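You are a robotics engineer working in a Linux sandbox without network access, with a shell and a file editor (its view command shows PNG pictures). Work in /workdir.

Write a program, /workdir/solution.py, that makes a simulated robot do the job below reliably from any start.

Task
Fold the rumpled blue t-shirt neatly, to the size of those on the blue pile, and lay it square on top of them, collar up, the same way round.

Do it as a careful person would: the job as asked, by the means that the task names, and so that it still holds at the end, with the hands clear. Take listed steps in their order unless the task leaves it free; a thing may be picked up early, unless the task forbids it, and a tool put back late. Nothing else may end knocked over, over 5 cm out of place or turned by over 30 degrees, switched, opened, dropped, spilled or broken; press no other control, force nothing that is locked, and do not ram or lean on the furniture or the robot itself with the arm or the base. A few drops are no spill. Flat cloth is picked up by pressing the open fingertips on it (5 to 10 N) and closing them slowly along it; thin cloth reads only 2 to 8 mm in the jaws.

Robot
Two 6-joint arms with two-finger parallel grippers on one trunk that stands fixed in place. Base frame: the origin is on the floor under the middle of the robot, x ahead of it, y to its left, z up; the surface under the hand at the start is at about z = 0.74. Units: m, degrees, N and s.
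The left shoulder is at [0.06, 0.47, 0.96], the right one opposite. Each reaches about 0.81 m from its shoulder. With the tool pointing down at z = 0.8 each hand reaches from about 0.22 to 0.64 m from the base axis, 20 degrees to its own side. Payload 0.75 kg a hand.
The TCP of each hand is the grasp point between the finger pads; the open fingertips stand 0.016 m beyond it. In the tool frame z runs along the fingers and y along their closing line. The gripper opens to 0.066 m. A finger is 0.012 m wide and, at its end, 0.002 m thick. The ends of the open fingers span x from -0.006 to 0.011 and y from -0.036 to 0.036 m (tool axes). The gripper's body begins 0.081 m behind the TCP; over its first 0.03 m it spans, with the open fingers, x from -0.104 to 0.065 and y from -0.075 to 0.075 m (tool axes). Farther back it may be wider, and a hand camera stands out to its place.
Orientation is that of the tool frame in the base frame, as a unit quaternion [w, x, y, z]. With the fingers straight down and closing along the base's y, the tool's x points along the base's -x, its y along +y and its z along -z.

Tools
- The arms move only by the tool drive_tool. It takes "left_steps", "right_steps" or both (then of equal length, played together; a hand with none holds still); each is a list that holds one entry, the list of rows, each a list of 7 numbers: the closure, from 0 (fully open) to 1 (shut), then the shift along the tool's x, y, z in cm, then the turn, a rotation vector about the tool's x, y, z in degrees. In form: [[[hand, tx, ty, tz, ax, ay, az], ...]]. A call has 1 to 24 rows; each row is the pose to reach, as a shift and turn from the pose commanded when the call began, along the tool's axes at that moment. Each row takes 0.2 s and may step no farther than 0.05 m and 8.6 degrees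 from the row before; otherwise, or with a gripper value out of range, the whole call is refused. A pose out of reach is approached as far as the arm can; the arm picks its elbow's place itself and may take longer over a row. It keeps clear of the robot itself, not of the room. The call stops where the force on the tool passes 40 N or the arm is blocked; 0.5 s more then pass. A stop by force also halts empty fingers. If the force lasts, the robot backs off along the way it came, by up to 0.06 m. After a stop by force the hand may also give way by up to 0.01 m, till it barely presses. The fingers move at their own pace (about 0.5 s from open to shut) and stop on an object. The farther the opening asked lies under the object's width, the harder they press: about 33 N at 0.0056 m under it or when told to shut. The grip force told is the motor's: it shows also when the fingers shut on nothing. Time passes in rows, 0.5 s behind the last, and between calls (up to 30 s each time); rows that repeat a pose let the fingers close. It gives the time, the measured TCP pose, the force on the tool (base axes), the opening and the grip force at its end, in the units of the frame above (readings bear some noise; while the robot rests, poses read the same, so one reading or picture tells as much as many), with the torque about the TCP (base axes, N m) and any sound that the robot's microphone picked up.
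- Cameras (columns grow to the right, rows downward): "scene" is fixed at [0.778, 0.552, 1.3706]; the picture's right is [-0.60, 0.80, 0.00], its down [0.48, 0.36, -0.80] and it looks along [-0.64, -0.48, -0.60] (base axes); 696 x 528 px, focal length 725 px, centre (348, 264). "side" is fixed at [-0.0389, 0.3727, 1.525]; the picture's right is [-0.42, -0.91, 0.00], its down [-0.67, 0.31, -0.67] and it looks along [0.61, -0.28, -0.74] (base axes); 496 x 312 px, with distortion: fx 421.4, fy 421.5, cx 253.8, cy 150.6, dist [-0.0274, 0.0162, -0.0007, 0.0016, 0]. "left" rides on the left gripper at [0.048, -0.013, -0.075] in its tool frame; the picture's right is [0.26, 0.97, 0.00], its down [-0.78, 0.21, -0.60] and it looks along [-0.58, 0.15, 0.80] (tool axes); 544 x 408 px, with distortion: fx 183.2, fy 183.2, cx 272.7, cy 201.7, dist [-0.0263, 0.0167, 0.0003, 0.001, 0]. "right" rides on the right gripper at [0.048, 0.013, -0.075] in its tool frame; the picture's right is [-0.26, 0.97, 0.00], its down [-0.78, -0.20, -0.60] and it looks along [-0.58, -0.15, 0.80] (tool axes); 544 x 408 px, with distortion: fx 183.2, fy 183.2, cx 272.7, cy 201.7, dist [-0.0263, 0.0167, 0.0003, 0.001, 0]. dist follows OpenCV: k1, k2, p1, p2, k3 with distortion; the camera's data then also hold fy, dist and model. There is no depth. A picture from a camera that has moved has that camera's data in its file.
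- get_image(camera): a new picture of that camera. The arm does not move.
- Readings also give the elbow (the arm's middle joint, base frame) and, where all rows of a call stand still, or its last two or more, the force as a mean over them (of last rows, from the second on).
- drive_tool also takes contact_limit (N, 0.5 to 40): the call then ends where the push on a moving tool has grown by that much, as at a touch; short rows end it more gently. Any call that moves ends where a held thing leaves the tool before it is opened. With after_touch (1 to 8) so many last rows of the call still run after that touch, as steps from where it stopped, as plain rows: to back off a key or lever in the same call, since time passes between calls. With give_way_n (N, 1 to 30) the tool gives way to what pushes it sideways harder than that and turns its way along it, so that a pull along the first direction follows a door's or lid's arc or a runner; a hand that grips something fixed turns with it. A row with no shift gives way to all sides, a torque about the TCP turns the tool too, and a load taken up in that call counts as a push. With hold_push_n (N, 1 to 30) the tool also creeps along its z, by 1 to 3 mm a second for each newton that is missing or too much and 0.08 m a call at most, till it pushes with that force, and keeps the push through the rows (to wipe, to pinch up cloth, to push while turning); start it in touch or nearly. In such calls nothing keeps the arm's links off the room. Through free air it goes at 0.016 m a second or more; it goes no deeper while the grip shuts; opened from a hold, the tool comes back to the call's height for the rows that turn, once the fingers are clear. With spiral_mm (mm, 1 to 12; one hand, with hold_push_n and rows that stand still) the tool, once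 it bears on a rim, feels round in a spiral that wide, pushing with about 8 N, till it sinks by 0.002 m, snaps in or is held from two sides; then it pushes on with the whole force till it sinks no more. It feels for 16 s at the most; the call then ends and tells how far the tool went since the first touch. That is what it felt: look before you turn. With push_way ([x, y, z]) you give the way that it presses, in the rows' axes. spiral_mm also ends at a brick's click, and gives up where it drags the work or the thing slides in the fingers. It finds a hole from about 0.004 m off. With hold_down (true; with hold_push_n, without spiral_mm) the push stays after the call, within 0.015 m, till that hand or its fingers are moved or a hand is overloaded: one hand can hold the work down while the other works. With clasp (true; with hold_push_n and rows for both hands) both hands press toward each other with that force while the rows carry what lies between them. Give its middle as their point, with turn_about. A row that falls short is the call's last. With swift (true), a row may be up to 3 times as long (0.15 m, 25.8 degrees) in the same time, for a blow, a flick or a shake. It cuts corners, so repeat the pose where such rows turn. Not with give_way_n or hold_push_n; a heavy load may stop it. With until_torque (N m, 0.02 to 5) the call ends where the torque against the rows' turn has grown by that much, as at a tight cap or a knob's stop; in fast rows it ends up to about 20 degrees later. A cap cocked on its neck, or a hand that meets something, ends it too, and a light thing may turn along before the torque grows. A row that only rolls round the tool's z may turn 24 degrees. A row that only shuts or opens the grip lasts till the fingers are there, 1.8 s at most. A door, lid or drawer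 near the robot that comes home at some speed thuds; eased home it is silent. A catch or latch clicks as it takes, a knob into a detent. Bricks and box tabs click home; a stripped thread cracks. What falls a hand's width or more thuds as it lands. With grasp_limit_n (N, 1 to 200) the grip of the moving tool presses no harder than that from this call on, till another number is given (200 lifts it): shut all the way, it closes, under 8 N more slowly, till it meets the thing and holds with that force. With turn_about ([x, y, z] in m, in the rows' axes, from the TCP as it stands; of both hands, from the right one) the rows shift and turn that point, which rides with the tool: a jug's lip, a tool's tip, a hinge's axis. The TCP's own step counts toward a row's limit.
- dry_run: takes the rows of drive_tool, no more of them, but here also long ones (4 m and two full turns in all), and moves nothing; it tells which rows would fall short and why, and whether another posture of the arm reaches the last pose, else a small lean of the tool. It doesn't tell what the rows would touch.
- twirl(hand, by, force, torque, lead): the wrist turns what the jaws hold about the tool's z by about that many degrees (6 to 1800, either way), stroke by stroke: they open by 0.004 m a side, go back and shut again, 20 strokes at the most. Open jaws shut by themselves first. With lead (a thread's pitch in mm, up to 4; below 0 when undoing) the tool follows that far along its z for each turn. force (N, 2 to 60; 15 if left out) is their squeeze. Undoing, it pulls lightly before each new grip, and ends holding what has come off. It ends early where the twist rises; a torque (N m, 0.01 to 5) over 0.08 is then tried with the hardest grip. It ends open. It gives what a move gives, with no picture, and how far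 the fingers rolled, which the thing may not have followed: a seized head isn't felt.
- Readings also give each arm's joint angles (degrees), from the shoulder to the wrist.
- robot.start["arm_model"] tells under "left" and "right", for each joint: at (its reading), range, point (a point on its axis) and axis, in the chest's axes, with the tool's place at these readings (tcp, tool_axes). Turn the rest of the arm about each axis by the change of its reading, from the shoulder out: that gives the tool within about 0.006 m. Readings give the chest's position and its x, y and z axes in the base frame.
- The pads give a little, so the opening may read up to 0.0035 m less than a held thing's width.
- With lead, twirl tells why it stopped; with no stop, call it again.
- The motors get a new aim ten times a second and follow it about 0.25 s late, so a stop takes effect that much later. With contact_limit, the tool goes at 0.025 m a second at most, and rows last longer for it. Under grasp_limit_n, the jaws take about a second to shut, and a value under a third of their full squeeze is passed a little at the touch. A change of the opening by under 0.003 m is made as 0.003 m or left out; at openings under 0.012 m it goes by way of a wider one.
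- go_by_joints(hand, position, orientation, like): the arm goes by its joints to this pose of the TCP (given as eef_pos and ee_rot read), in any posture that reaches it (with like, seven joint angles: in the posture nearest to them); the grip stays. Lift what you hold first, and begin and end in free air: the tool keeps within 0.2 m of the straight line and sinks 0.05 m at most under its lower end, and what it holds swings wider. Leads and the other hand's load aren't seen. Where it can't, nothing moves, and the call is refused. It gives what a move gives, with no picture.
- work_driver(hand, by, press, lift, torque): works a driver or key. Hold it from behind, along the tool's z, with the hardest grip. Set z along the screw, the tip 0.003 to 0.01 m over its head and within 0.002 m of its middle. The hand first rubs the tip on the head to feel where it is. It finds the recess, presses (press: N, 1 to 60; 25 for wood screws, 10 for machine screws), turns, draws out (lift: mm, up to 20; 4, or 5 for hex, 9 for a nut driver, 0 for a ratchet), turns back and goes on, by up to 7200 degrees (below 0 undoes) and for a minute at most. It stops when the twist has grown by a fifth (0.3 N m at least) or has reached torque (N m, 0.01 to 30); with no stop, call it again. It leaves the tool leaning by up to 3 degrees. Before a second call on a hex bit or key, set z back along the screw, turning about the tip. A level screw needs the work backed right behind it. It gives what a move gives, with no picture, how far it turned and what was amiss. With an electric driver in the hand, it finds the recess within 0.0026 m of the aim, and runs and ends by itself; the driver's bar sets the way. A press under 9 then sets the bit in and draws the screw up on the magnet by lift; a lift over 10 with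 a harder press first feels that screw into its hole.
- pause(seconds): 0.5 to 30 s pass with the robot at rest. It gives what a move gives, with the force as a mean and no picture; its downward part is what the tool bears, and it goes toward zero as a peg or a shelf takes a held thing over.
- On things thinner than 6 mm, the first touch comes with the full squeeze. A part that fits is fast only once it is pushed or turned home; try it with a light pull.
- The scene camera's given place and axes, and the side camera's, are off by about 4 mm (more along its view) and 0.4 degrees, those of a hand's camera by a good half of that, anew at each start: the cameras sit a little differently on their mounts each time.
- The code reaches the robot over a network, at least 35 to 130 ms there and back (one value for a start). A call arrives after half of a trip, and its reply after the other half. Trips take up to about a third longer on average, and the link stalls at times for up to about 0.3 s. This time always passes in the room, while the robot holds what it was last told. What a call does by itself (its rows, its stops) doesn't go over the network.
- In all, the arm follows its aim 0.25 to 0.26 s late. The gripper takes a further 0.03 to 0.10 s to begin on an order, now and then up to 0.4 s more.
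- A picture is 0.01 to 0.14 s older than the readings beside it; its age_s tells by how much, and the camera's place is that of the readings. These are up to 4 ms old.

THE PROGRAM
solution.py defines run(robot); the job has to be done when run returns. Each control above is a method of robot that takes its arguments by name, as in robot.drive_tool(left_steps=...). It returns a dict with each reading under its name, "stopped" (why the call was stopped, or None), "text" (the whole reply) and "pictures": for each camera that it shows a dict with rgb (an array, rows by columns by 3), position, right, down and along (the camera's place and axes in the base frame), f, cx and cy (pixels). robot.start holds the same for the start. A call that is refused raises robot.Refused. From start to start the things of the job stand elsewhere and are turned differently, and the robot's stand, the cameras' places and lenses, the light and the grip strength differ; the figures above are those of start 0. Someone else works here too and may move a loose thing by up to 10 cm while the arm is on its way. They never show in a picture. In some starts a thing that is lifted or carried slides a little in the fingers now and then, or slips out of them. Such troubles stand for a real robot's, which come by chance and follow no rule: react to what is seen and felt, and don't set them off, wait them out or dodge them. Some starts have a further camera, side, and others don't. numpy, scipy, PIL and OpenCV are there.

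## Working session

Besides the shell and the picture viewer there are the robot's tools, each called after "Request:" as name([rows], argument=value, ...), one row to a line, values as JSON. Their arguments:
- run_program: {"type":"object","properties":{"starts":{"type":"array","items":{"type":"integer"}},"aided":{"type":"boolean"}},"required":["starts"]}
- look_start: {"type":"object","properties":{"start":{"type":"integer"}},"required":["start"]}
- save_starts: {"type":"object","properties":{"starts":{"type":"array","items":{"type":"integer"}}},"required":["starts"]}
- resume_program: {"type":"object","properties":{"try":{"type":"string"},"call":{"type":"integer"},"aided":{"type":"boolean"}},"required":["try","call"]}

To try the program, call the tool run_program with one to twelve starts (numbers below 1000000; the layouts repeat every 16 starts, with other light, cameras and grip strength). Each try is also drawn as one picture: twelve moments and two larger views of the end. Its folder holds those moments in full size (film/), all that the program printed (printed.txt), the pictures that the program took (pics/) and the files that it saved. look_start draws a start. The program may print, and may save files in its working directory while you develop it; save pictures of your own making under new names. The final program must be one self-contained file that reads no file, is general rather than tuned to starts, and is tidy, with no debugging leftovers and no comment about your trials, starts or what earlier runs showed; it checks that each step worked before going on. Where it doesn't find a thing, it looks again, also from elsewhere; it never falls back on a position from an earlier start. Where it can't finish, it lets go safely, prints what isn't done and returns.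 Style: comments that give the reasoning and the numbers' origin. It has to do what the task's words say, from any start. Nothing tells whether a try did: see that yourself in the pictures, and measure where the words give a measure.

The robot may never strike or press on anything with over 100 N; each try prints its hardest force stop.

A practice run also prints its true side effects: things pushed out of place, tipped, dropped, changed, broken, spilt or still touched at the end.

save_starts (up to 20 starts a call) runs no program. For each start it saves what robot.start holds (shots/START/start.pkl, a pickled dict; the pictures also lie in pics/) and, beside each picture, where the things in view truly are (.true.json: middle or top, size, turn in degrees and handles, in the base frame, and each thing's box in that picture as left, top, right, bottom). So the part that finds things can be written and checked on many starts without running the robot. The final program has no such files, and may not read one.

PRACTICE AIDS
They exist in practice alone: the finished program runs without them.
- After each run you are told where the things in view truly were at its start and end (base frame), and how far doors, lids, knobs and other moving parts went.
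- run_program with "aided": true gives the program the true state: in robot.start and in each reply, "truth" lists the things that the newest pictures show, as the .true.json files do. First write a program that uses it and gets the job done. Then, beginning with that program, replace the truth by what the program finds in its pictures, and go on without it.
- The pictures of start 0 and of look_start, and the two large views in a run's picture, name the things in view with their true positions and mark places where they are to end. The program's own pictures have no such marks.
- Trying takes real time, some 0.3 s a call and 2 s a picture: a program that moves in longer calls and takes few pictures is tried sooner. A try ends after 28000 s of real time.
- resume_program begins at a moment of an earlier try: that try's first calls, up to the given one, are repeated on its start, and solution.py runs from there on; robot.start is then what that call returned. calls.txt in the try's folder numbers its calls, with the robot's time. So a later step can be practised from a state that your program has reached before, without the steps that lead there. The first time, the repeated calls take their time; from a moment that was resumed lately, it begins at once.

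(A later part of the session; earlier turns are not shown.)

```bash
cd /workdir; cat src/e_job.py
```

```text
# --------------------------------------------------------------------------------------------- the shirt

def rumpled_marks(cells):
    """The heading across the rumpled shirt, its far hem corner, and a spot on the sleeve at its other end."""
    along = np.linalg.eigh(np.cov(cells.T))[1][:, 1]
    frame = Frame([0, 0], heading(along * np.sign(along[1])) - 90)
    far, left = frame.own(cells).T
    # Its far side is nearly straight, and gives the heading better than its bulk does.
    steps = np.arange(left.min() + 0.05, left.max() - 0.05, 0.005)
    slope = theilslopes([far[np.abs(left - step) < 0.003].max() for step in steps], steps)[0]
    yaw = frame.angle - np.degrees(np.arctan(slope)) - 2.2
    shoulder, cuff = extreme(cells, yaw - 123), extreme(cells, yaw - 43)
    return yaw, extreme(cells, yaw + 32), shoulder + 0.25 * (cuff - shoulder)


class Pack:
    """The shirt where it lies folded in half, front up, with the fold toward the robot."""

    def __init__(self, plan, mask):
        cells, printed = GRID[mask], GRID[mask & (plan.print > 0)]
        lower_edge = np.array([(0.08, 1), (0, 1), (0, -1), (0.08, -1)]) * [1, SHIRT_WIDTH / 2]
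        foot, score = locate(plan.cloth, lower_edge, Frame([cells[:, 0].min(), cells[:, 1].mean()], 0), 0.08, 16, depth=0.03)
        self.found = score > 0.6 and len(printed) > 0
        self.frame = Frame(foot.at(2 * PILE_HALF[0], 0), foot.angle)
        front, fit = locate(plan.print, PRINT, self.frame, 0.1, 12, depth=0.008)
        # The collar lies open if the neckline shows where the print says it should.
        collar, match = locate(plan.cloth, neckline(-0.13, 0.13), front, 0.014, 6, depth=0.012)
        self.collar_shows = fit > 0.4 and match > 0.6
        if self.collar_shows:
            self.frame = Frame(collar.origin, heading(collar.origin - foot.origin))
        self.cells = self.frame.own(cells)
        say('pack foot', foot.origin, foot.angle, score, 'front', front.origin, front.angle, fit, 'collar', collar.origin, collar.angle, match, 'axis', self.frame.angle, self.collar_shows, [round(self.length(u), 3) for u in (0.21, 0.137, 0, -0.137, -0.21)], 'print', len(printed) and self.frame.own(printed.mean(0)))  #D

    def length(self, left):
        """From the collar to the fold, so far to the left of the middle."""
        return -self.cells[np.abs(self.cells[:, 1] - left) < 0.008, 0].min(initial=0)

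    def ready(self):
        """Square within 3 degrees, and about as long as the pile."""
        return (self.collar_shows and abs(self.length(FOOT_GRIP) - self.length(-FOOT_GRIP)) < 0.022
                and self.length(0) < 2 * PILE_HALF[0] + 0.021)


class Job:
    def __init__(self, robot):
        self.arms = Arms(robot)
        self.eyes = Eyes(self.arms)
        self.pile = Pile(self.arms, self.eyes)
        self.foot_hangs = 0
        self.laid = False

    @property
    def edge(self):
        return self.eyes.table[0, -1]

    def pinch(self, plan, grips, flat=SIDE, rows=2, least=0.001):
        """Pinches the cloth with each hand: {hand: (spot, yaw, least lean, gap)}. It should read `least` in the jaws.

        From close above, the hand's camera shows where the cloth lies against the fingers, whatever the arm's error.
        That steers the hands that are to grip by a `flat` edge; raised edges show shifted, and serve only as a check.
        """
        arms, spots = self.arms, {hand: grip[0] for hand, grip in grips.items()}

        def over(height):
            return {hand: [Way(raised(spots[hand], TABLE_Z + height), pinching(hand, spots[hand], yaw, lean), gap)]
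                    for hand, (_, yaw, lean, gap) in grips.items()}

        for attempt in range(3):
            arms.move(over(0.09), lean=False)
            arms.move(over(0.035), 0.025, lean=False)
            for hand in grips if attempt == 0 else ():
                shift, agreement = drift(plan, self.eyes.close_up(hand), spots[hand])
                say('pinch', hand, spots[hand], 'shift', shift, 'agree', agreement)  #D
                if agreement < 0.5:
                    raise Setback('the shirt does not lie where it was seen')
                spots[hand] = spots[hand] + shift * (hand in flat)
            for height in (0.02, 0.005):
                arms.move(over(height), 0.02, offset=True, lean=False)
            dbg_pic(*grips)  #D
            arms.close_on_table(grips, rows)
            arms.holding |= {hand for hand in grips if not arms.empty(hand) and (arms.width(hand) >= least or attempt == 2)}
            grips = {hand: grip for hand, grip in grips.items() if hand not in arms.holding}
            if not grips:
                return
            arms.release({hand: [0, 0] for hand in grips})
        raise Setback('the fingers do not get hold of the cloth')

    def spread_out(self, plan, mask):
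        """Lifts the shirt by its far side and draws it out over the table. The right hand keeps the sleeve."""
        arms = self.arms
        yaw, corner, sleeve = rumpled_marks(GRID[mask])
        say('marks', yaw, corner, sleeve, np.linalg.norm(corner - sleeve))  #D
        corner = corner - spin([0.002, 0.006], yaw)
        self.pinch(plan, {'left': (corner, yaw, 0, 0.05), 'right': (sleeve, yaw - 10, 0, 0.05)}, flat=['left'], rows=3)
        arms.move({hand: [Way(arms.tip(hand) + [0, 0, 0.1])] for hand in SIDE})
        # It hangs just in front of the table, as there is no height to clear it; 0.555 m apart, the grips are taut.
        front, ahead = self.edge - 0.03, tool(0)
        arms.move({'left': [Way([0.38, 0.53, 1.05], ahead), Way([0.33, 0.53, 1.34], ahead), Way([front, 0.555, 1.34], ahead)],
                   'right': [Way([0.38, 0, 1.07], ahead), Way([0.33, 0, 1.37], ahead), Way([front, 0, 1.37], ahead)]})
        # The right hand runs out of reach at x = 0.68, so it stays up and draws the collar to 0.31 m from the edge.
        height, hem = 0.917 + (self.edge - 0.125) / 0.79, min(self.edge + 0.54, 0.775)
        paths = {'left': [[front, 0.555, 1.09], [self.edge + 0.18, 0.555, 0.93], [hem - 0.07, 0.555, 0.85]],
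                 'right': [[front, 0, 1.12], [self.edge + 0.2, 0, height - 0.02], [0.667, 0, height]]}
        arms.move({hand: [Way(tip, ahead) for tip in path] for hand, path in paths.items()})
        arms.move({'left': [Way([hem, 0.555, TABLE_Z + 0.035], ahead)], 'right': [Way([0.677, 0, 0.95], ahead)]}, 0.03)
        arms.release({'left': [-0.01, 0.02]})

    def take_near_shoulder(self):
        """Pinches the free shoulder with the left hand. Gives that grip's distance from the shirt's middle."""
        plan = self.eyes.plan(self.eyes.survey({'left': [([0.40, 0.33, 1.13], tool(-15)), ([0.36, 0.16, 1.08], tool(-30, 5))]}),
                              CLOTH_Z)
        dbg_pic('scene')  #D
        plan.cloth[self.pile.covers(GRID)] = 0
        frame, score = locate(plan.cloth, neckline(-0.26, 0.07), Frame([self.edge + 0.31, -0.03], -90), 0.15, 45)
        say('neckline', frame.origin, frame.angle, score)  #D
        if score < 0.6:
            raise Setback('the collar has not come to lie open')
        for out in np.arange(0.235, 0.15, -0.005):
            spot = frame.at(np.interp(out, *NECKLINE.T[::-1]) - 0.01, -out)
            if spot[0] > max(NEAREST_X, self.edge + 0.018):
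                break
        self.pinch(plan, {'left': (spot, frame.angle + 105, 0, 0.045)})
        return out

    def fold_in_half(self, out):
        """Hangs the shirt by its shoulders, lays its lower half down toward the robot and its upper half on that."""
        arms = self.arms
        upper = 0.275                   # from the grips to the fold: the pile's length less the shoulders' slope
        fold = max(NEAREST_X + 0.015, self.edge + 0.035)
        hem = fold + 0.565 - upper      # the grips hang 0.60 m over the hem, which is dragged by 0.035 m
        # The right hand holds its sleeve 0.29 m from the middle, where the shirt is shorter. It goes as far left as it can.
        longer = {'left': 0.02 + 0.4 * (0.235 - out), 'right': -0.03}
        y = {'right': SHOULDER['right'][1] + np.sqrt(0.68 ** 2 - (hem - 0.07) ** 2)}
        y['left'] = y['right'] + 0.29 + out
        say('half: fold', fold, 'hem', hem, 'upper', upper, 'y', y, 'out', out)  #D

        def path(*points):
            """Waypoints from (x, height over the table), each hand's farther from the table along the cloth."""
            return {hand: [Way([x + longer[hand] * max(x - fold, 0) * slant / np.hypot(max(x - fold, 0) * slant, z), y[hand],
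                                TABLE_Z + z + longer[hand] * z / np.hypot(max(x - fold, 0) * slant, z)], tool(-90))
                           for x, z, slant in points] for hand in SIDE}

        arms.move({'left': [Way(arms.tip('left') + [0, 0, 0.08])]})
        top = path((0.50, 0.64, 0))
        arms.move({'left': [Way([0.28, 0.13, 1.10], tool(-30)), Way([0.36, y['left'] - 0.08, 1.33], tool(-65))] + top['left'],
                   'right': [Way([0.60, -0.03, 1.15], tool(-30)), Way([0.54, y['right'], 1.31], tool(-65))] + top['right']})
        arms.move(path((hem - 0.01, 0.64, 0)), 0.015)
        dbg_pic('scene')  #D
        arms.move(path((hem - 0.045, 0.57, 0)), 0.03)
        arms.follow(path((hem - 0.16, 0.46, 0), (fold - 0.035, upper + 0.02, 0)), 0.03)
        dbg_pic('scene')  #D
        arms.follow(path((fold - 0.035, upper - 0.005, 0), (fold + 0.1, upper - 0.08, 1), (fold + upper - 0.06, 0.09, 1),
                         (fold + upper, 0.025, 1)), 0.03)
        arms.release({hand: [0.02, 0] for hand in SIDE})

    def hang_by_foot(self, plan, pack):
        """Hangs the pack by its fold and lays it down, collar first. The new fold runs through the two grips."""
        arms = self.arms
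        lengths = {hand: pack.length(side * FOOT_GRIP) for hand, side in SIDE.items()}
        wanted = min(2 * PILE_HALF[0] + 0.005, *lengths.values()) if pack.collar_shows else np.inf
        inside = {hand: 0.008 + np.clip(length - wanted, 0, 0.05) for hand, length in lengths.items()}
        spots = {hand: pack.frame.at(inside[hand] - lengths[hand], side * FOOT_GRIP) for hand, side in SIDE.items()}
        say('foot', inside, spots)  #D
        self.pinch(plan, {hand: (spots[hand], pack.frame.angle - 90 * side, 0, 0.045) for hand, side in SIDE.items()})
        self.foot_hangs += 1
        middle, half = (arms.tip('left') + arms.tip('right')) / 2, np.linalg.norm(arms.tip('left') - arms.tip('right')) / 2 + 0.003
        foot = max(NEAREST_X, self.edge + 0.012)
        end = foot + 0.02 + np.mean(list(inside.values()))
        # The pack lands as far to the left as lets the right hand reach its next grip, 0.69 m from its shoulder.
        axis = SHOULDER['right'][1] + np.sqrt(0.69 ** 2 - (foot + 0.21) ** 2) + PILE_HALF[1]

        def path(*points):
            return {hand: [Way([x, y + side * half, TABLE_Z + z], tool(-90 * side)) for x, y, z in points] for hand, side in SIDE.items()}

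        arms.move({hand: [Way(arms.tip(hand) + [0, 0, 0.06])] for hand in SIDE}, 0.035)
        arms.move(path((middle[0] + 0.12, middle[1], 0.27), (end + 0.28, axis, 0.44), (end + 0.345, axis, 0.43)), 0.035)
        dbg_pic('scene')  #D
        arms.move(path((end + 0.345, axis, 0.37)), 0.02)
        arms.follow(path((end + 0.29, axis, 0.325), (end + 0.15, axis, 0.185), (end + 0.015, axis, 0.05), (end, axis, 0.02)))
        arms.release({hand: [0, 0] for hand in SIDE})

    def lay_on_pile(self, plan, pack):
        """Hangs the pack by the line of its right-hand fold and lays it on the pile: left side first, then back over that."""
        arms, pile = self.arms, self.pile.frame
        # A fold bulges 0.02 m beyond the line it hung by. The left hand's grip on the foot takes up as much itself.
        line, angle = 0.019 - PILE_HALF[1], pack.frame.angle
        length = pack.length(line)
        # The right hand takes both layers, 0.04 m inside the hidden hem; the fold takes up 0.012 m of the length.
        spot = pack.frame.at(SHIRT_LENGTH - 0.052 - 2 * length, line)
        self.pinch(plan, {'right': (spot, angle + 28, 0, FULL_GAP)}, flat=[], rows=8, least=0.005)
        self.pinch(plan, {'left': (pack.frame.at(0.008 - length, -PILE_HALF[1]), angle - 90, 12, 0.045)})
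        middle, span = (arms.tip('left') + arms.tip('right')) / 2, np.linalg.norm(arms.tip('left') - arms.tip('right')) + 0.002
        yaw = {'left': -90, 'right': 0}
        slant = 0.05 * (VARIANT % 2)
        say('span', span, 'length', length, 'slant', slant)  #D

        def aloft(*points):
            return {hand: [Way(raised(Frame([x, y], turned).at(-side * span / 2, 0), z), tool(turned + yaw[hand]))
                           for x, y, z, turned in points] for hand, side in SIDE.items()}

        def above(*points):
            """Waypoints from (left of the pile's middle, height over its top, lean of the right hand)."""
            ways = {hand: [] for hand in SIDE}
            for left, z, lean in points:
                # The collar's weight slants the hanging pack toward its foot. The hands make up for that as far as the left reaches.
                ups = 0.008 - length / 2 + slant * z - np.arange(0, 0.06, 0.002)
                reach = np.linalg.norm(raised(pile.at(ups, left), PILE_TOP + z) - SHOULDER['left'], axis=1)
                up = ups[np.argmin(np.maximum(reach, STRETCH - 0.004))]
                ways['left'].append(Way(raised(pile.at(up, left), PILE_TOP + z), tool(pile.angle + yaw['left'])))
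                ways['right'].append(Way(raised(pile.at(up + span, left), PILE_TOP + z), tool(pile.angle, lean, pile.angle + 90)))
            return ways

        arms.move({hand: [Way(arms.tip(hand) + [0, 0, 0.06])] for hand in SIDE}, 0.03)
        arms.move(aloft((middle[0], middle[1] + 0.01, 1.02, angle), (middle[0], middle[1] + 0.03, 1.14, angle - 10),
                        (0.42, -0.03, 1.31, -30)), 0.03)
        arms.move(above((-0.10, 0.54, 0)), 0.02)
        arms.robot.pause(seconds=1.0)
        dbg_pic('scene', 'side', 'left')  #D
        arms.move(above((-0.09, 0.505, 0)), 0.025)
        arms.follow(above((0, 0.415, 0)))
        dbg_pic('left', 'right')  #D
        arms.follow(above((0.08, 0.335, 0), (0.154, 0.255, 0)))
        dbg_pic('scene', 'side', 'left', 'right')  #D
        arms.follow(above((0.112, 0.185, 0), (0.024, 0.097, 10), (-0.065, 0.049, 20), (line - 0.004, 0.025, 30)))
        dbg_pic('side', 'left', 'right')  #D
        self.laid, self.pile.rim_z = True, PILE_TOP
        arms.release({hand: -0.02 * unit(pile.angle + 90) for hand in SIDE})
        say('laid on', pile.origin, pile.angle)  #D
        arms.move({'left': [Way([0.38, 0.05, 1.02], tool(-40, 10), 0), Way(*Eyes.POSTS['left'][0])]})

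    def stack_faults(self):
        """Looks down on the pile and names what is amiss with the shirt on it."""
        pile = self.pile.frame
        posts = [(raised(pile.origin + [ahead, 0], 1.16), tool(0)) for ahead in (-0.1, 0.06)]
        plan = self.eyes.plan(self.eyes.survey({'right': posts}), PILE_TOP + 0.015)
        front, score = locate(plan.print, PRINT, Frame(pile.at(PILE_HALF[0], 0), pile.angle), 0.1, 20, depth=0.008)
        shift = pile.own(front.at(*PRINT[:3].mean(0))) - PRINT[:3].mean(0) - [PILE_HALF[0], 0]
        overhang = max(((np.abs(pile.own(GRID[mask])) - PILE_HALF).max() for mask in patches(plan.cloth > 0)), default=0)
        say('stack', shift, front.angle - pile.angle, score, 'overhang', overhang)  #D
        checks = {'its front does not show on top': score < 0.3, 'it lies off the middle': np.abs(shift).max() > 0.025,
                  'it lies askew': abs(front.angle - pile.angle) > 8, 'it sticks out over the pile': overhang > 0.025}
        return [fault for fault, found in checks.items() if found]

    def next_step(self):
        views = self.eyes.survey()
        self.pile.find(views)
        plan = self.eyes.plan(views, CLOTH_Z)
        plan.cloth[self.pile.covers(GRID)] = 0
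        masks = patches(plan.cloth > 0)
        if not masks:
            raise Setback('the shirt is not to be seen')
        pack = Pack(plan, masks[0])
        turned = Frame([0.35 + 0.4 * self.edge, -0.30], -76)
        if not pack.found:
            self.spreads = getattr(self, 'spreads', 0) + 1  #D
            if self.spreads > 2: raise SystemExit  #D
            self.pile.go_home()
            self.spread_out(plan, masks[0])
            self.fold_in_half(self.take_near_shoulder())
        elif not self.pile.is_at(turned, slack=2):
            self.pile.slide_to(turned, GRID[masks[0]][:, 1].min())
        elif not pack.ready() and self.foot_hangs < 2:
            self.hang_by_foot(plan, pack)
        else:
            self.lay_on_pile(plan, pack)

    def let_go(self):
        """Lays what the hands still hold down in the middle of the table, and takes them away open."""
        arms = self.arms
        held, arms.holding = arms.holding, set()
        if any(arms.tip(hand)[2] > TABLE_Z + 0.05 for hand in held):
            middle = np.mean([arms.tip(hand) for hand in held], 0)
            place = np.array([0.45, 0.15 + 0.15 * np.mean([SIDE[hand] for hand in held])])
            with suppress(Setback):
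                arms.move({hand: [Way(raised(place + (arms.tip(hand) - middle)[:2], z)) for z in (middle[2], TABLE_Z + 0.05)]
                           for hand in held})
        with suppress(Setback):
            arms.release({hand: [0, 0] for hand in SIDE if hand in held or arms.tip(hand)[2] < TABLE_Z + 0.1})

    def attempt(self, step):
        """Runs a step and gives its result. After a setback, the hands are left empty and clear."""
        try:
            return step()
        except Setback as trouble:
            print('Setback:', trouble)
            say('SETBACK', trouble)  #D
            self.let_go()
        except SystemExit: self.stop = True  #D


def run(robot):
    robot = Logged(robot)  #D
    job = Job(robot)
    Logged.job = job  #D
    for _ in range(9):
        if getattr(job, 'stop', 0): break  #D
        if not job.laid:
            job.attempt(job.next_step)
    if job.laid: job.attempt(job.stack_faults); dbg_pic('scene', 'side')  #D
    for _ in range(2):
        job.attempt(job.pile.go_home)
    faults = job.attempt(job.stack_faults) if job.laid else ['it is not on the pile']
    if faults is None:
        print('The shirt was laid on the pile, but the result could not be checked.')
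    elif faults:
        print('Not done with the shirt:', '; '.join(faults))
    else:
        print('The shirt lies folded on the pile.')
    if job.pile.home:
        print('Not done: the pile is not back in its place.')
```

```bash
cd /workdir; cat src/c_see.py src/d_pile.py
```

```text
# ------------------------------------------------------------------------------------------------ seeing

class View:
    """A hand camera's picture, sorted into cloth, print and what the fingers hide.

    The hand truly points some degrees from where it is read. `error` is that turn about the TCP; it stays
    nearly the same in the axes of the wrist (the tool without its roll), so one look helps the next.
    """

    def __init__(self, picture, hand, tip, axes, wrist_error, white=None):
        self.hand = hand
        self.place = np.array(picture['position'], float)
        self.axes = np.array([picture['right'], picture['down'], picture['along']], float).T
        self.lens = np.array([[picture['f'], 0, picture['cx']],
                              [0, picture.get('fy', picture['f']), picture['cy']], [0, 0, 1]], float)
        self.dist = np.array(picture.get('dist', [0] * 5), float)
        self.pivot = tip - TIP * axes[:, 2]
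        forward = np.cross([*unit(bearing(hand, tip - HAND * axes[:, 2]) + 90), 0], axes[:, 2])
        forward /= np.linalg.norm(forward)
        self.wrist = np.array([forward, np.cross(axes[:, 2], forward), axes[:, 2]]).T
        self.error = self.wrist @ wrist_error
        self.rgb = cv2.GaussianBlur(picture['rgb'].astype(np.float32), (0, 0), 0.8) + 1
        self.white = self.table_colour() if white is None else white
        self.sort_pixels()

    def pose(self, error=None):
        fix = turn(self.error if error is None else error)
        return self.pivot + fix @ (self.place - self.pivot), fix @ self.axes

    def rays(self, pixels):
        flat = cv2.undistortPoints(np.array(pixels, np.float64).reshape(-1, 1, 2), self.lens, self.dist)[:, 0]
        return raised(flat, 1.0)

    def on_table(self, rays):
        place, axes = self.pose()
        way = rays @ axes.T
        return place[:2] + way[:, :2] * ((TABLE_Z - place[2]) / np.minimum(way[:, 2], -1e-3))[:, None]

    def project(self, points):
        """Pixels by OpenCV's lens model; points far outside the field of view land off the picture."""
        place, axes = self.pose()
        local = (points - place) @ axes
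        x, y = (local[..., i] / np.maximum(local[..., 2], 1e-6) for i in (0, 1))
        r2 = np.minimum(x * x + y * y, 5)
        k1, k2, p1, p2, k3 = self.dist
        k = 1 + r2 * (k1 + r2 * (k2 + r2 * k3))
        u = (x * k + 2 * p1 * x * y + p2 * (r2 + 2 * x * x)) * self.lens[0, 0] + self.lens[0, 2]
        v = (y * k + p1 * (r2 + 2 * y * y) + 2 * p2 * x * y) * self.lens[1, 1] + self.lens[1, 2]
        return np.where((r2 < 5)[..., None], np.stack([u, v], -1), -99).astype(np.float32)

    def sample(self, image, points):
        return cv2.remap(image.astype(np.float32), self.project(points), None, cv2.INTER_LINEAR)

    def table_colour(self):
        """The white table gives the camera's brightness and colour cast."""
        seen = self.sample(self.rgb, raised(GRID[100:375:5, 95:595:5], TABLE_Z)).reshape(-1, 3)
        seen = seen[seen.min(1) > 0.5]
        level = seen.min(1)
        return np.median(seen[level >= 0.85 * np.percentile(level, 95)], 0)

    def sort_pixels(self):
        red, green, blue = np.moveaxis(self.rgb / self.white, -1, 0)
        self.light = (red + green + blue) / 3
        self.blueness = (blue - red) / (blue + red)     # 0 on the table, about 0.3 on the shirts
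        self.print = (self.blueness < -0.15) & (green > 0.6)
        # The black fingers rise from the picture's lower edge to a wedge about its middle.
        dark = ndimage.binary_opening((blue < 0.42) & ((self.blueness < 0.22) | (blue < 0.2)), np.ones((5, 5)))
        v, u = np.indices(red.shape)
        side, down = np.abs(u - self.lens[0, 2]) / self.lens[0, 0], (v - self.lens[1, 2]) / self.lens[1, 1]
        dark &= down > np.maximum(-0.32 + 0.2 * side, 2.0 * (side - 0.95))
        self.hidden = ndimage.binary_dilation(np.maximum.accumulate(dark, 0), iterations=4)
        self.cloth = ((self.blueness > 0.15) | self.print) & ~self.hidden

    def rim_pixels(self):
        """Sub-pixel points where the plain table top ends, and the directions in which it gets brighter."""
        level = np.log(cv2.GaussianBlur(self.light, (0, 0), 1.0))
        du, dv = (cv2.Sobel(level, cv2.CV_32F, *order) / 8 for order in ((1, 0), (0, 1)))
        slope = np.hypot(du, dv)
        taken = ndimage.binary_dilation(self.cloth, iterations=4) | self.hidden
        plain = (np.abs(self.blueness) < 0.08) & (self.light > 0.6) & ~taken
        bright = slope[plain & (self.light > 0.85)]
        grain = max(0.008, 3.5 * np.median(bright)) if len(bright) else 0.008
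        labels, _ = ndimage.label(ndimage.binary_opening(plain & (slope < grain), np.ones((3, 3))))
        u, v = self.project(raised(GRID[140:350:5, 120:570:5], TABLE_Z)).reshape(-1, 2).astype(int).T
        inside = (u >= 0) & (v >= 0) & (u < level.shape[1]) & (v < level.shape[0])
        votes = np.bincount(labels[v[inside], u[inside]], minlength=1)
        top = np.isin(labels, [label for label in np.nonzero(votes >= 8)[0] if label])
        v, u = np.nonzero((slope > grain) & ~taken & ndimage.binary_dilation(top, iterations=7))
        pixels, here = np.c_[u, v].astype(float), slope[v, u]
        inward = np.c_[du[v, u], dv[v, u]] / here[:, None]

        def at(image, steps):
            return ndimage.map_coordinates(image, (pixels + steps * inward)[:, ::-1].T, order=1)
        ahead, behind = at(slope, 1), at(slope, -1)
        keep = (here > ahead) & (here >= behind) & (np.maximum(at(top * 1.0, 5), at(top * 1.0, 8)) > 0.5)
        peak = 0.5 * (ahead - behind) / np.maximum(2 * here - ahead - behind, 1e-9)
        return (pixels + inward * peak[:, None])[keep], inward[keep]

    def table_edges(self):
        """Rays to each straight edge of the table that shows: {(base axis, outward sign): rays}."""
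        pixels, inward = self.rim_pixels()
        if len(pixels) < 30:
            return {}
        rays = self.rays(pixels)
        spots = self.on_table(rays)
        normals = spin(self.on_table(self.rays(pixels + spin(inward, 90))) - spots, 90)
        normals *= (np.sign(np.sum(normals * (spots - self.on_table(self.rays(pixels + inward))), 1))
                    / (np.linalg.norm(normals, axis=1) + 1e-9))[:, None]
        edges, chance = {}, np.random.default_rng(0)
        for axis, sign, low, high in ((0, -1, 0.1, 0.42), (0, 1, 0.72, 1.3), (1, -1, -0.95, -0.35), (1, 1, 0.45, 1.0)):
            chosen = rays[(sign * normals[:, axis] > 0.9) & (spots[:, axis] > low) & (spots[:, axis] < high)]
            if len(chosen) >= 30:       # the line through two of them that most others lie on
                lines = np.cross(*chosen[chance.integers(len(chosen), size=(2, 300))])
                lines /= np.linalg.norm(lines[:, :2], axis=1)[:, None] + 1e-12
                near = (np.abs(lines @ chosen.T) * self.lens[0, 0] < 0.8) & (np.abs(lines).sum(1) > 0.5)[:, None]
                best = near[np.argmax(near.sum(1))]
                if best.sum() >= 30:
                    edges[axis, sign] = chosen[best]
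        return edges


def calibrate(views, table, doubt):
    """Turns the views, by about `doubt` degrees, so that the table's edges come out square and in one place.

    `table` holds the edges' coordinates; those that it lacks are found along the way.
    """
    edges = [view.table_edges() for view in views]
    pairs = [(index, side) for index, found in enumerate(edges) for side in found]
    new = sorted({side for _, side in pairs} - set(table))
    prior = np.concatenate([view.error for view in views])

    def misfit(values, index, side):
        """Pixels between the edge as seen and as it should show."""
        where = table[side] if side in table else values[len(prior) + new.index(side)]
        place, axes = views[index].pose(values[3 * index:3 * index + 3])
        line = np.cross([where, where, TABLE_Z] - place, np.eye(3)[1 - side[0]]) @ axes
        return edges[index][side][::3] @ line / np.linalg.norm(line[:2]) * views[index].lens[0, 0]

    def misfits(values):
        return np.concatenate([(values[:len(prior)] - prior) / doubt] + [misfit(values, *pair) for pair in pairs])

    first = np.r_[prior, [np.median(np.concatenate([view.on_table(found[side])[:, side[0]]
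                                                    for view, found in zip(views, edges) if side in found]))
                          for side in new]]
    while True:
        values = least_squares(misfits, first, loss='soft_l1').x
        spread = [np.sqrt(np.mean(misfit(values, *pair) ** 2)) for pair in pairs]
        if max(spread, default=0) < 3:
            break
        pairs.pop(int(np.argmax(spread)))       # that line was something else in the room
    for index, view in enumerate(views):
        view.error = values[3 * index:3 * index + 3]
    table.update(zip(new, values[len(prior):]))


class Plan:
    """The table from above, true for things at height z.

    `cloth` and `print` are +1 on these, -1 beside them and 0 where no view shows the table.
    """

    def __init__(self, views, z, table):
        points, total, weight = raised(GRID, z), 0, 1e-9
        for view in views:
            seen = view.sample(np.dstack([view.cloth, view.print, ~view.hidden]), points)
            way = points - view.pose()[0]
            # Steep views count most, as a wrong height or tilt shifts them least.
            share = (way[..., 2] ** 2 / np.sum(way ** 2, -1)) ** 3
            share *= np.minimum(ndimage.distance_transform_edt(seen[..., 2] > 0.99) / 10, 1)
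            total, weight = total + share[..., None] * (2 * seen[..., :2] - 1), weight + share
        # Blue things beyond the table are none of the job; cloth may hang a little over the near edges.
        inside = ((GRID > [table[0, -1] - 0.02, table[1, -1] - 0.03]) & (GRID < [table[0, 1] - 0.03, table[1, 1]])).all(-1)
        self.cloth, self.print = np.where(inside, np.moveaxis(total, -1, 0) / weight, -1)


def read(field, points):
    return ndimage.map_coordinates(field, np.moveaxis((points - GRID_ORIGIN) / CELL, -1, 0), order=1).astype(np.float32)


def window(field, frame, low, high):
    """The field in a frame's own axes, between two corners given in cells."""
    return read(field, frame.at(*CELL * np.mgrid[low[0]:high[0] + 1, low[1]:high[1] + 1]))


def locate(field, line, guess, reach, swing, depth=0.016):
    """Fits an outline, the thing on its left, within `reach` and `swing` of a guess.

    Gives the frame and the score: 1 if the field is +1 for `depth` inside the line and -1 as far outside.
    """
    low, high = np.floor((line.min(0) - depth) / CELL).astype(int), np.ceil((line.max(0) + depth) / CELL).astype(int)
    cells = CELL * np.moveaxis(np.mgrid[low[0]:high[0] + 1, low[1]:high[1] + 1], 0, -1)
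    pattern, nearest = np.zeros(cells.shape[:2], np.float32), np.full(cells.shape[:2], depth)
    for start, end in zip(line, line[1:]):
        along, across = np.moveaxis(Frame(start, heading(end - start)).own(cells), -1, 0)
        beside = (along >= 0) & (along <= np.linalg.norm(end - start)) & (np.abs(across) < nearest)
        pattern[beside], nearest[beside] = np.clip(across[beside] / CELL, -1, 1), np.abs(across[beside])

    def best(frame, margin):
        scores = cv2.matchTemplate(window(field, frame, low - margin, high + margin), pattern, cv2.TM_CCORR)
        cell = np.unravel_index(np.argmax(scores), scores.shape)
        return Frame(frame.at(*CELL * (np.array(cell) - margin)), frame.angle), scores.max() / np.abs(pattern).sum()

    frame, _ = max((best(Frame(guess.origin, guess.angle + angle), round(reach / CELL))
                    for angle in np.linspace(-swing, swing, swing + 1)), key=lambda found: found[1])
    return max((best(Frame(frame.origin, frame.angle + angle), 5) for angle in np.linspace(-2, 2, 9)),
               key=lambda found: found[1])


def drift(plan, close, spot):
    """The shift that takes the plan round a spot to where a close view shows it, and how well they then agree."""
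    radius, margin = np.array([45, 45]), 15     # cells: 9 cm are compared, at shifts of up to 3 cm
    near = np.exp(-np.sum((CELL * np.mgrid[-45:46, -45:46]) ** 2, 0) / (2 * 0.035 ** 2))
    seen = window(close.cloth, Frame(spot, 0), -radius, radius) * near.astype(np.float32)
    expected = window(plan.cloth, Frame(spot, 0), -radius - margin, radius + margin)
    agreement = 1 + (cv2.matchTemplate(expected, seen, cv2.TM_CCORR)
                     - cv2.matchTemplate(np.abs(expected), np.abs(seen), cv2.TM_CCORR)) / (np.abs(seen).sum() + 1e-9)
    shifts = -CELL * np.moveaxis(np.mgrid[-margin:margin + 1, -margin:margin + 1], 0, -1)
    # Along a straight edge all shifts agree alike; a small toll on their length picks the shortest.
    cell = np.unravel_index(np.argmax(agreement - 40 * np.sum(shifts ** 2, -1)), agreement.shape)
    return shifts[cell], agreement[cell]


def patches(mask):
    """The connected parts of a mask that are large enough for a shirt, largest first."""
    labels, _ = ndimage.label(ndimage.binary_fill_holes(ndimage.binary_opening(mask, iterations=2)))
    areas = np.bincount(labels.ravel()) * CELL ** 2
    return [labels == label for label in np.argsort(-areas) if label and areas[label] > 0.02]


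def extreme(points, angle):
    reach = points @ unit(angle)
    return points[reach > reach.max() - 0.002].mean(0)


class Eyes:
    """Takes the hand cameras round the table."""

    # Two places for each hand (tip, axes) whose views together hold the whole table and its four edges.
    POSTS = {'left': [([0.36, 0.33, 1.13], tool(-15)), ([0.45, 0.30, 1.20], tool(-15, 20, 0))],
             'right': [([0.36, -0.14, 1.10], tool(15, 5, 50)), ([0.45, -0.14, 1.18], tool(15, 24, 25))]}

    def __init__(self, arms):
        self.arms = arms
        self.table = {}
        self.wrist_error = {hand: np.zeros(3) for hand in SIDE}
        self.white = {}

    def view(self, hand, white=None):
        picture = self.arms.robot.get_image(camera=hand)['pictures'][hand]
        view = View(picture, hand, *self.arms.pose(hand), self.wrist_error[hand], white)
        self.white[hand] = view.white
        return view

    def close_up(self, hand):
        """A plan from low over the cloth, where too little of the table may show to give its colour."""
        return self.plan([self.view(hand, self.white[hand])], CLOTH_Z)

    def survey(self, posts=None):
        """Views from each post in turn. The fingers are shut, as they then hide least."""
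        posts, arms, views = posts or self.POSTS, self.arms, []
        for stage in zip(*posts.values()):
            arms.move({hand: [arms.clear(hand), Way(tip, axes, 0)] for hand, (tip, axes) in zip(posts, stage)})
            views += [self.view(hand) for hand in posts]
        known = len(self.table) == 4
        calibrate(views, self.table, 0.7 if known else 3.0)
        if len(self.table) < 4:
            raise Setback("the table's edges were not all seen")
        if not known:
            self.wrist_error = {hand: np.mean([view.wrist.T @ view.error for view in views if view.hand == hand], 0)
                                for hand in SIDE}
        return views

    def plan(self, views, z):
        return Plan(views, z, self.table)



# ---------------------------------------------------------------------------------------------- the pile

def neckline(right, left):
    """The outline of collar and shoulders between two distances from the shirt's middle."""
    up, across = np.r_[NECKLINE[:0:-1] * [1, -1], NECKLINE].T
    steps = np.unique(np.clip(across, right, left))
    return np.c_[np.interp(steps, across, up), steps]


def slid(centre, angle, spot, way, length):
    """Where a push at `spot` along `way` (in the pile's own axes) leaves the pile once its middle has gone `length`.

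    A slowly pushed slab turns by the push's moment over the square of its radius of gyration, here 0.121 m.
    """
    turned = np.degrees(length * (spot[..., 0] * way[..., 1] - spot[..., 1] * way[..., 0]) / 0.121 ** 2)
    return centre + spin(way, angle + turned / 2) * (length * np.sinc(turned / 360))[..., None], angle + turned


class Pile:
    """Keeps track of the pile, and slides it with the right hand's shut fingertips."""

    def __init__(self, arms, eyes):
        self.arms, self.eyes = arms, eyes
        self.frame = None       # its middle, and the way to its collar
        self.home = None        # set while it is pushed out of its place
        self.rim_z = 0.768      # seen from aside, its outline lies between its bottom and its top
        top = neckline(-PILE_HALF[1], PILE_HALF[1]) + [PILE_HALF[0], 0]
        self.outline = np.r_[top, PILE_HALF * [[-1, 1], [-1, -1]], top[:1]]

    def find(self, views):
        plan = self.eyes.plan([view for view in views if view.hand == 'right'], self.rim_z)
        frame, score = locate(plan.cloth, self.outline, self.frame, 0.12, 20) if self.frame else (None, 0)
        if score < 0.6:     # search round each print; on the pile it lies 0.03 m below the middle
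            labels, count = ndimage.label(ndimage.binary_dilation(plan.print > 0, iterations=6))
            for label in range(1, count + 1):
                spot = GRID[labels == label].mean(0)
                for angle in (0, 90, 180, -90) if np.sum(labels == label) * CELL ** 2 > 0.005 else ():
                    found, fit = locate(plan.cloth, self.outline, Frame(spot + 0.03 * unit(angle), angle), 0.04, 45)
                    if fit > score and found.own(spot)[0] < 0:
                        frame, score = found, fit
        say('pile', frame and frame.origin, frame and frame.angle, 'score', score)  #D
        if score < 0.4:     # a shirt on top blurs the outline
            raise Setback('the pile is not to be seen')
        self.frame = frame

    def covers(self, points):
        return (np.abs(self.frame.own(points)) < PILE_HALF + 0.014).all(-1)

    def is_at(self, goal, slack=1):
        return (np.linalg.norm(self.frame.origin - goal.origin) < 0.022 * slack
                and abs(self.frame.angle - goal.angle) < 8 * slack)

    def best_push(self, goal, left_limit):
        """The first of the three pushes that come nearest to the goal, by a beam search; None if no push helps."""
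        half = PILE_HALF + 0.006    # where it is touched
        faces = [((up, -side * half[1]), (0, side)) for side in (1, -1) for up in np.linspace(-0.13, 0.10, 9)]
        faces += [((-end * half[0], left), (end, 0)) for end in (1, -1) for left in np.linspace(-0.09, 0.09, 7)]
        pushes = [(*faces[0], 0)] + [(*face, length) for face in faces for length in np.arange(0.02, 0.15, 0.01)]
        spot, way, length = (np.array(part, float) for part in zip(*pushes))
        corners = self.outline[[0, -4, -3, -2]]
        centres, angles = self.frame.origin[None], np.array([self.frame.angle])
        costs, firsts = np.zeros(1), None
        for _ in range(3):
            total = costs[:, None] + 0.05 * length + 0.007 * (length > 0)
            for share in (0, 0.5, 1):
                centre, angle = slid(centres[:, None], angles[:, None], spot, way, share * length)
                # The fingers stay within reach and off the shirt; the pile stays on the table and off the robot.
                tip = centre + spin(spot - 0.02 * way, angle)
                excess = [np.linalg.norm(tip - SHOULDER['right'][:2], axis=-1) - 0.655, NEAREST_X + 0.01 - tip[..., 0],
                          tip[..., 1] + 0.03 - left_limit]
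                if share:
                    rim = centre[..., None, :] + spin(corners, angle[..., None])
                    excess += [rim[..., 1].max(-1) - max(left_limit, -0.085), NEAREST_X - 0.05 - rim[..., 0].min(-1),
                               self.eyes.table[1, -1] - 0.05 - rim[..., 1].min(-1)]
                total = total + np.maximum(excess, 0).sum(0) * (length > 0)
            miss = np.hypot(np.linalg.norm(centre - goal.origin, axis=-1), 0.12 * np.radians(angle - goal.angle))
            i, j = np.unravel_index(np.argsort(total + miss, axis=None)[:400], total.shape)
            centres, angles, costs = centre[i, j], angle[i, j], total[i, j]
            firsts = j if firsts is None else np.where(firsts[i], firsts[i], j)
        return (spot[firsts[0]], way[firsts[0]], length[firsts[0]]) if firsts[0] else None

    def push(self, spot, way, length):
        arms, start = self.arms, self.frame
        halfway = Frame(*slid(start.origin, start.angle, spot, way, length / 2))
        flip = 180 * round((bearing('right', halfway.at(*spot)) - halfway.angle - heading(way)) / 180)

        def pose(share, back, z):
            frame = Frame(*slid(start.origin, start.angle, spot, way, share * length))
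            tip, toward = raised(frame.at(*spot - back * way), z), frame.angle + heading(way)
            # Leaning, the fingers touch the lowest shirt only; near the platform the hand has no room for that.
            lean = 15 * (np.clip((tip[0] - NEAREST_X) / 0.06, 0, 1) if unit(toward)[0] > 0.3 else 1)
            return Way(tip, tool(toward + flip, lean, toward), 0)

        arms.move({'right': [arms.clear('right'), pose(0, 0.035, TABLE_Z + 0.14)]})
        arms.move({'right': [pose(0, 0.035, TABLE_Z + 0.025)]}, 0.02)
        z = TABLE_Z + 0.01 - np.clip(arms.lag('right')[2], -0.01, 0.015)
        arms.move({'right': [pose(0, 0.035, z)] + [pose(share, 0.008, z) for share in np.linspace(0, 1, 7)]}, 0.015)
        self.frame = Frame(*slid(start.origin, start.angle, spot, way, length))
        arms.move({'right': [pose(1, 0.035, TABLE_Z + 0.02), pose(1, 0.04, TABLE_Z + 0.14)]}, 0.03)

    def slide_to(self, goal, left_limit):
        """Pushes and looks in turn, keeping to the right of y = left_limit."""
        for _ in range(7):
            push = None if self.is_at(goal) else self.best_push(goal, left_limit)
            say('push', push, 'goal', goal.origin, goal.angle, 'limit', left_limit)  #D
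            if not push:
                break
            self.home = self.home or self.frame
            self.push(*push)
            self.find(self.eyes.survey({'right': Eyes.POSTS['right']}))
        if not self.is_at(goal, slack=2):
            raise Setback('the pile has not slid to its place')

    def go_home(self):
        if self.home:
            self.slide_to(self.home, np.inf)
            self.home = None
```

```bash
cd /workdir; cat src/z_debug.py src/build.sh; cat dev/nv.py dev/stk.py dev/lw.py dev/lay.py; python dev/stk.py 017 4
```

```text
import sys as _sys, time as _time, pickle as _pickle
np.set_printoptions(precision=3, suppress=True, linewidth=200, legacy='1.25')
VARIANT = 0


def say(*a):
    open('dbg.txt', 'a').write(' '.join(str(round(x, 3)) if isinstance(x, float) else str(x) for x in a) + '\n')


def dbg_pic(*cams):
    for c in cams:
        try:
            Logged.me.get_image(camera=c)
        except Logged.me.Refused:
            pass


class Logged:
    job = None

    def __init__(s, robot):
        global VARIANT
        s.r, s.start, s.Refused, s.log, s.t0, s.n = robot, robot.start, robot.Refused, [], _time.time(), 0
        Logged.me = s
        VARIANT = int(robot.start['pictures']['left']['rgb'].astype(int).sum()) // 7 % 12
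        say('variant', VARIANT)

    def __getattr__(s, what):
        def call(**k):
            names, f, paths = [], _sys._getframe(1), None
            while f:
                names.append(f.f_code.co_name)
                if f.f_code.co_name == 'drive': paths = f.f_locals['paths']
                f = f.f_back
            name = 'pic ' + k['camera'] if what == 'get_image' else 'look' if 'survey' in names else 'shut' if 'close_on_table' in names else \
                next((n for n in names if n in ('release', 'pinch', 'push', 'let_go', 'spread_out', 'fold_in_half', 'hang_by_foot', 'lay_on_pile')), names[2])
            try:
                rep = getattr(s.r, what)(**k)
            except s.Refused as e:
                if what != 'get_image': say('REFUSED', name, what, str(e)[:200])
                raise
            s.n += 1
            aims = {h: (paths[h][-1][:2] if paths and h in paths else Logged.job.arms.aim[h]) for h in SIDE}
            s.log.append((s.n, name, {a: v for a, v in rep.items() if a != 'pictures'}, aims))
            _pickle.dump(s.log, open('log.pkl', 'wb'))
            if what != 'get_image':
                o = f"[{s.n} {name} t={rep.get('t')} real={_time.time() - s.t0:.0f}] {what if what != 'drive_tool' else ''} {(rep.get('stopped') or '')[:70]}"
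                for h in SIDE:
                    if paths and h not in paths: continue
                    R = Rotation.from_quat(np.roll(rep[h + '_ee_rot'], -1)).as_matrix(); p = np.array(rep[h + '_eef_pos']) + TIP * R[:, 2]
                    o += f"\n    {h[0]} {p.round(3)} off {((p - aims[h][0]) * 1000).round(0)} F{np.round(rep[h + '_contact_force'])} w{rep[h + '_gripper_width']} " + ' '.join(v[:80] for a, v in rep.items() if a.startswith(h + ' hand'))
                    if paths:
                        w = min((float(slack(h, r[0], r[1][None, :, 2])[0]), i) for i, r in enumerate(paths[h]))
                        if w[0] < 1.5: o += f'\n   !! slack {name} {h} {paths[h][w[1]][0]} {w[0]:.1f}'
                say(o)
            return rep
        return call
cd /workdir/src
if [ "$1" = final ]; then cat [a-y]_*.py | grep -v '#D$' > ../solution.py; else cat [a-z]_*.py > ../solution.py; fi
cat [a-z]_*.py > ../dev/cur.py
import sys,glob,pickle,os,json,time
exec(open('/workdir/dev/cur.py').read())
sys.path.insert(0,'/workdir/dev')
from geo import load
def say(*a): print('     ',' '.join(str(round(x, 3)) if isinstance(x, float) else str(x) for x in a))
def dirs(run):
    ds=sorted([d for r in run.split(',') for d in glob.glob(f'/workdir/runs/{r}*')],key=lambda d:(d.split('/')[-1][:3],int(''.join(c for c in d.split('start')[-1].split('_')[0] if c.isdigit()))))
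    if os.environ.get('S'): ds=[d for d in ds if d.split('start')[-1] in os.environ['S'].split(',')]
    return ds
def nm(d): return d.split('/')[-1].replace('_start',' s')
def events(d):
    """list of ('look',[(cam,file,reading)]) and ('pic',name of preceding call,(cam,file,reading))"""
    lg=pickle.load(open(d+'/log.pkl','rb')); fs={c:sorted(glob.glob(f'{d}/pics/*_{c}.png'))[1:] for c in('left','right','side','scene')}
    out=[]; prev=None; cur=None; last=None
    for e in lg:
        if e[1].startswith('pic'):
            c=e[1][4:]; f=fs[c].pop(0); it=(c,f,dict(prev,**e[2]),e[0])
            if cur is not None: cur.append(it)
            else: out.append((last,[it]))
        elif e[1].startswith('look'):
            if cur is None or (last=='look' and len([x for x in cur if x[0]==cur[0][0]])>=2 and 0): cur=[]; out.append(('look',cur))
        else: cur=None
        if 'left_eef_pos' in e[2]: prev=e[2]; last=e[1]
    return out
def pose_of(r,h):
    R=Rotation.from_quat(np.roll(r[h+'_ee_rot'],-1)).as_matrix(); return np.array(r[h+'_eef_pos'])+TIP*R[:,2],R
class E(Eyes):
    def __init__(s): Eyes.__init__(s,None)
    def v(s,it,close=False):
        v=View(load(it[1]),it[0],*pose_of(it[2],it[0]),s.wrist_error[it[0]],s.white[it[0]] if close else None); s.white[it[0]]=v.white; return v
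    def group(s,g):
        views=[s.v(it) for it in g if it[0] in SIDE]; known=len(s.table)==4
        calibrate(views,s.table,0.7 if known else 3.0)
        if not known: s.wrist_error={h:np.mean([v.wrist.T@v.error for v in views if v.hand==h],0) for h in SIDE}
        return views
class Canvas:
    def __init__(s,views,z,frame,up,left,res,power=4):
        s.f,s.up,s.left,s.res=frame,up,left,res
        U,W=np.meshgrid(np.arange(up[1],up[0],-res),np.arange(left[1],left[0],-res),indexing='ij'); pts=raised(frame.at(U,W),z); tot=0; wt=1e-9
        for v in views:
            way=pts-v.pose()[0]; w=((v.sample(~v.hidden,pts)>0.99)*(way[...,2]**2/np.sum(way**2,-1))**power)[...,None]; tot=tot+w*v.sample(v.rgb,pts); wt=wt+w
        s.im=np.clip(tot/wt*1.05,0,255).astype(np.uint8).copy()
    def px(s,p):
        o=s.f.own(np.asarray(p,float)[...,:2]); return np.round(np.stack([(s.left[1]-o[...,1])/s.res,(s.up[1]-o[...,0])/s.res],-1)).astype(np.int32)
    def line(s,pts,c=(255,0,0)): cv2.polylines(s.im,[s.px(pts)],False,c,1)
    def dot(s,p,c=(255,0,0),r=2): cv2.circle(s.im,tuple(int(x) for x in s.px(p)),r,c,-1)
    def text(s,t,row=0): cv2.putText(s.im,t,(3,14+15*row),0,0.45,(255,0,0),1)
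def sheet(ims,cols):
    ims=list(ims); h=max(i.shape[0] for i in ims); w=max(i.shape[1] for i in ims)
    ims=[np.pad(i,((0,h-i.shape[0]),(0,w-i.shape[1]),(0,0))) for i in ims]
    while len(ims)%cols: ims.append(np.zeros_like(ims[0]))
    cv2.imwrite(os.environ.get('O','/workdir/dev/v.png'),np.vstack([np.hstack(ims[i:i+cols]) for i in range(0,len(ims),cols)])[:,:,::-1])
BASE=Frame([0,0],0)
exec(open('/workdir/dev/nv.py').read())
import re
np.set_printoptions(precision=3,suppress=True,linewidth=220,legacy='1.25')
# the pack before the lay (P=1) or the stack right after it
ims=[]
for d in dirs(sys.argv[1]):
    t=open(d+'/dbg.txt').read(); m=re.search(r'laid on \[ *(\S+) +(\S+) *\] (\S+)\n\[(\d+)',t)
    if not m: continue
    cx,cy,a,n=map(float,m.groups()); L=[g for k,g in events(d) if k=='look' and g]; e=E(); e.group(L[0]); sl=re.findall(r'\nspan (.*)',t)[-1]
    before=[g for g in L if g[0][3]<n][-1]; after=[g for g in L if g[0][3]>n][0]
    if os.environ.get('P'):
        V=e.group(before); cv=Canvas(V,0.745,BASE,(0.23,0.75),(-0.22,0.52),0.0012); cv.text(nm(d)); ims.append(cv.im)
        for p in re.findall(r'pinch \w+ \[ *(\S+) +(\S+) *\]',t)[-2:]: cv.dot(np.array(p,float))
        continue
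    f=Frame([cx,cy],a); V=e.group([it for it in after if it[0]=='right'][:2]); cv=Canvas(V,float(os.environ.get('Z',0.795)),f,(-0.25,0.22),(-0.19,0.19),0.001,power=12); cv.line(f.at(*Pile(None,None).outline.T)); cv.text(nm(d)); cv.text(sl,1); ims.append(cv.im)
    lg=pickle.load(open(d+'/log.pkl','rb')); last=[x for x in lg if x[0]<n and x[1]=='lay_on_pile'][-1]
    for h in SIDE: cv.dot(pose_of(last[2],h)[0],(255,0,0),3)
    tr=[x for x in lg if x[0]<=after[1][3] and x[2].get('truth')]
    if tr:
        tr=tr[-1][2]['truth']; s=[x for x in tr if x['name']=='blue t-shirt'][0]; b=sorted([x for x in tr if x['name'].startswith('folded')],key=lambda x:-x['centre'][2])[0]; g=Frame(b['centre'][:2],b['yaw']+90-180*round((b['yaw']+90-a)/180))
        print(nm(d),sl,'| pile',f.origin,round(a),'true-mine',f.own(g.origin),round(g.angle-a,1),'| neck',g.own(np.array(s['neck'][:2])),'corners',*sorted(g.own(np.array(s['corners'])[:,:2]),key=lambda p:np.arctan2(p[1],p[0])),s['top_z'])
        for c in s['corners']: cv.dot(c,(0,160,0),3)
        cv.dot(s['neck'],(0,160,0),3)
sheet(ims,int(sys.argv[2]))
exec(open('/workdir/dev/nv.py').read())
import re
np.set_printoptions(precision=3,suppress=True,linewidth=250,legacy='1.25')
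for d in dirs(sys.argv[1]):
    t=open(d+'/dbg.txt').read(); m=re.search(r'laid on \[ *(\S+) +(\S+) *\] (\S+)\n\[(\d+)',t)
    if not m: continue
    cx,cy,a,n=map(float,m.groups()); f=Frame([cx,cy],a); lg=[e for e in pickle.load(open(d+'/log.pkl','rb')) if e[0]<n and 'left_eef_pos' in e[2] and not e[1].startswith('pic')]
    k=max(i for i,e in enumerate(lg) if e[1]=='look'); lg=lg[k+1:]
    print(nm(d),'R w',*[round(e[2]['right_gripper_width']*1000,1) for e in lg if e[1] in('shut','lay_on_pile')],'| L',*[round(e[2]['left_gripper_width']*1000,1) for e in lg if e[1]=='lay_on_pile'][::5], re.findall(r'pinch right .*shift (.*) agree',t)[-1],re.findall(r'pinch left .*shift (.*) agree',t)[-1])
    if os.environ.get('V'):
        for e in [e for e in lg if e[1]=='lay_on_pile'][-9:]:
            L,R=(np.r_[f.own(pose_of(e[2],h)[0][:2]),pose_of(e[2],h)[0][2]-0.78] for h in SIDE); print('      ',L,R-L)
exec(open('/workdir/dev/nv.py').read())
# pictures in the lay: RUN cam:index,... COLS
ims=[]; want=[(x.split(':')[0],int(x.split(':')[1])) for x in sys.argv[2].split(',')]
for d in dirs(sys.argv[1]):
    if 'laid on' not in open(d+'/dbg.txt').read(): continue
    its=[it for k,g in events(d) if k in('lay_on_pile',) for it in g]
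    for c,i in want:
        l=[it for it in its if it[0]==c]
        if len(l)<=i: continue
        it=l[i]; a=cv2.imread(it[1])[:,:,::-1].copy(); k=float(os.environ.get('W',544))/a.shape[1]; a=cv2.resize(a,None,fx=k,fy=k,interpolation=cv2.INTER_CUBIC if k>1 else cv2.INTER_AREA); cv2.putText(a,nm(d)+' '+os.path.basename(it[1]),(3,14),0,0.5,(255,0,0),1); ims.append(a)
sheet(ims,int(sys.argv[3]))
017 s304 0.246 length 0.36 slant 0.05 | pile [ 0.437 -0.287] -73 true-mine [0.003 0.   ] -0.7 | neck [0.143 0.008] corners [-0.179 -0.14 ] [ 0.092 -0.126] [0.137 0.141] [-0.217  0.139] 0.825
017 s305 0.242 length 0.369 slant 0.05 | pile [ 0.481 -0.297] -71 true-mine [0.    0.001] -2.6 | neck [ 0.139 -0.004] corners [-0.179 -0.135] [ 0.07  -0.137] [0.11  0.147] [-0.175  0.099] 0.839
017 s306 0.237 length 0.361 slant 0.05 | pile [ 0.441 -0.303] -73 true-mine [0.    0.001] -0.2 | neck [ 0.137 -0.007] corners [-0.174 -0.152] [ 0.066 -0.129] [0.114 0.141] [-0.202  0.136] 0.825
017 s307 0.234 length 0.375 slant 0.05 | pile [ 0.445 -0.313] -74 true-mine [-0.002  0.001] -0.3 | neck [ 0.146 -0.003] corners [-0.182 -0.141] [ 0.094 -0.106] [0.151 0.117] [-0.192  0.13 ] 0.826
017 s308 0.249 length 0.371 slant 0.0 | pile [ 0.444 -0.316] -72 true-mine [-0.001 -0.002] -0.6 | neck [ 0.121 -0.002] corners [-0.178 -0.147] [ 0.15  -0.087] [0.158 0.069] [-0.157  0.141] 0.842
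017 s310 0.261 length 0.356 slant 0.05 | pile [ 0.443 -0.285] -64 true-mine [ 0.005 -0.   ] -0.8 | neck [0.141 0.004] corners [-0.171 -0.138] [ 0.091 -0.129] [0.164 0.082] [-0.185  0.137] 0.832
017 s312 0.245 length 0.352 slant 0.0 | pile [ 0.446 -0.313] -72 true-mine [-0.003  0.005] -0.1 | neck [ 0.14  -0.019] corners [-0.176 -0.145] [ 0.131 -0.08 ] [0.134 0.138] [-0.182  0.129] 0.829
017 s314 0.232 length 0.356 slant 0.0 | pile [ 0.455 -0.307] -74 true-mine [-0.001  0.005] -0.7 | neck [ 0.091 -0.011] corners [-0.179 -0.148] [ 0.055 -0.155] [0.115 0.112] [-0.168  0.119] 0.836
017 s315 0.255 length 0.364 slant 0.05 | pile [ 0.433 -0.288] -76 true-mine [ 0.004 -0.001] -0.3 | neck [0.146 0.01 ] corners [-0.185 -0.124] [ 0.111 -0.111] [0.126 0.143] [-0.22   0.124] 0.821
017 s316 0.243 length 0.344 slant 0.0 | pile [ 0.471 -0.316] -69 true-mine [-0.001  0.007] -0.0 | neck [ 0.119 -0.022] corners [-0.173 -0.113] [ 0.069 -0.145] [0.105 0.127] [-0.146  0.116] 0.842
017 s318 0.241 length 0.363 slant 0.0 | pile [ 0.454 -0.311] -75 true-mine [0.003 0.004] -0.9 | neck [ 0.127 -0.008] corners [-0.178 -0.152] [ 0.063 -0.138] [0.122 0.124] [-0.203  0.13 ] 0.823
```

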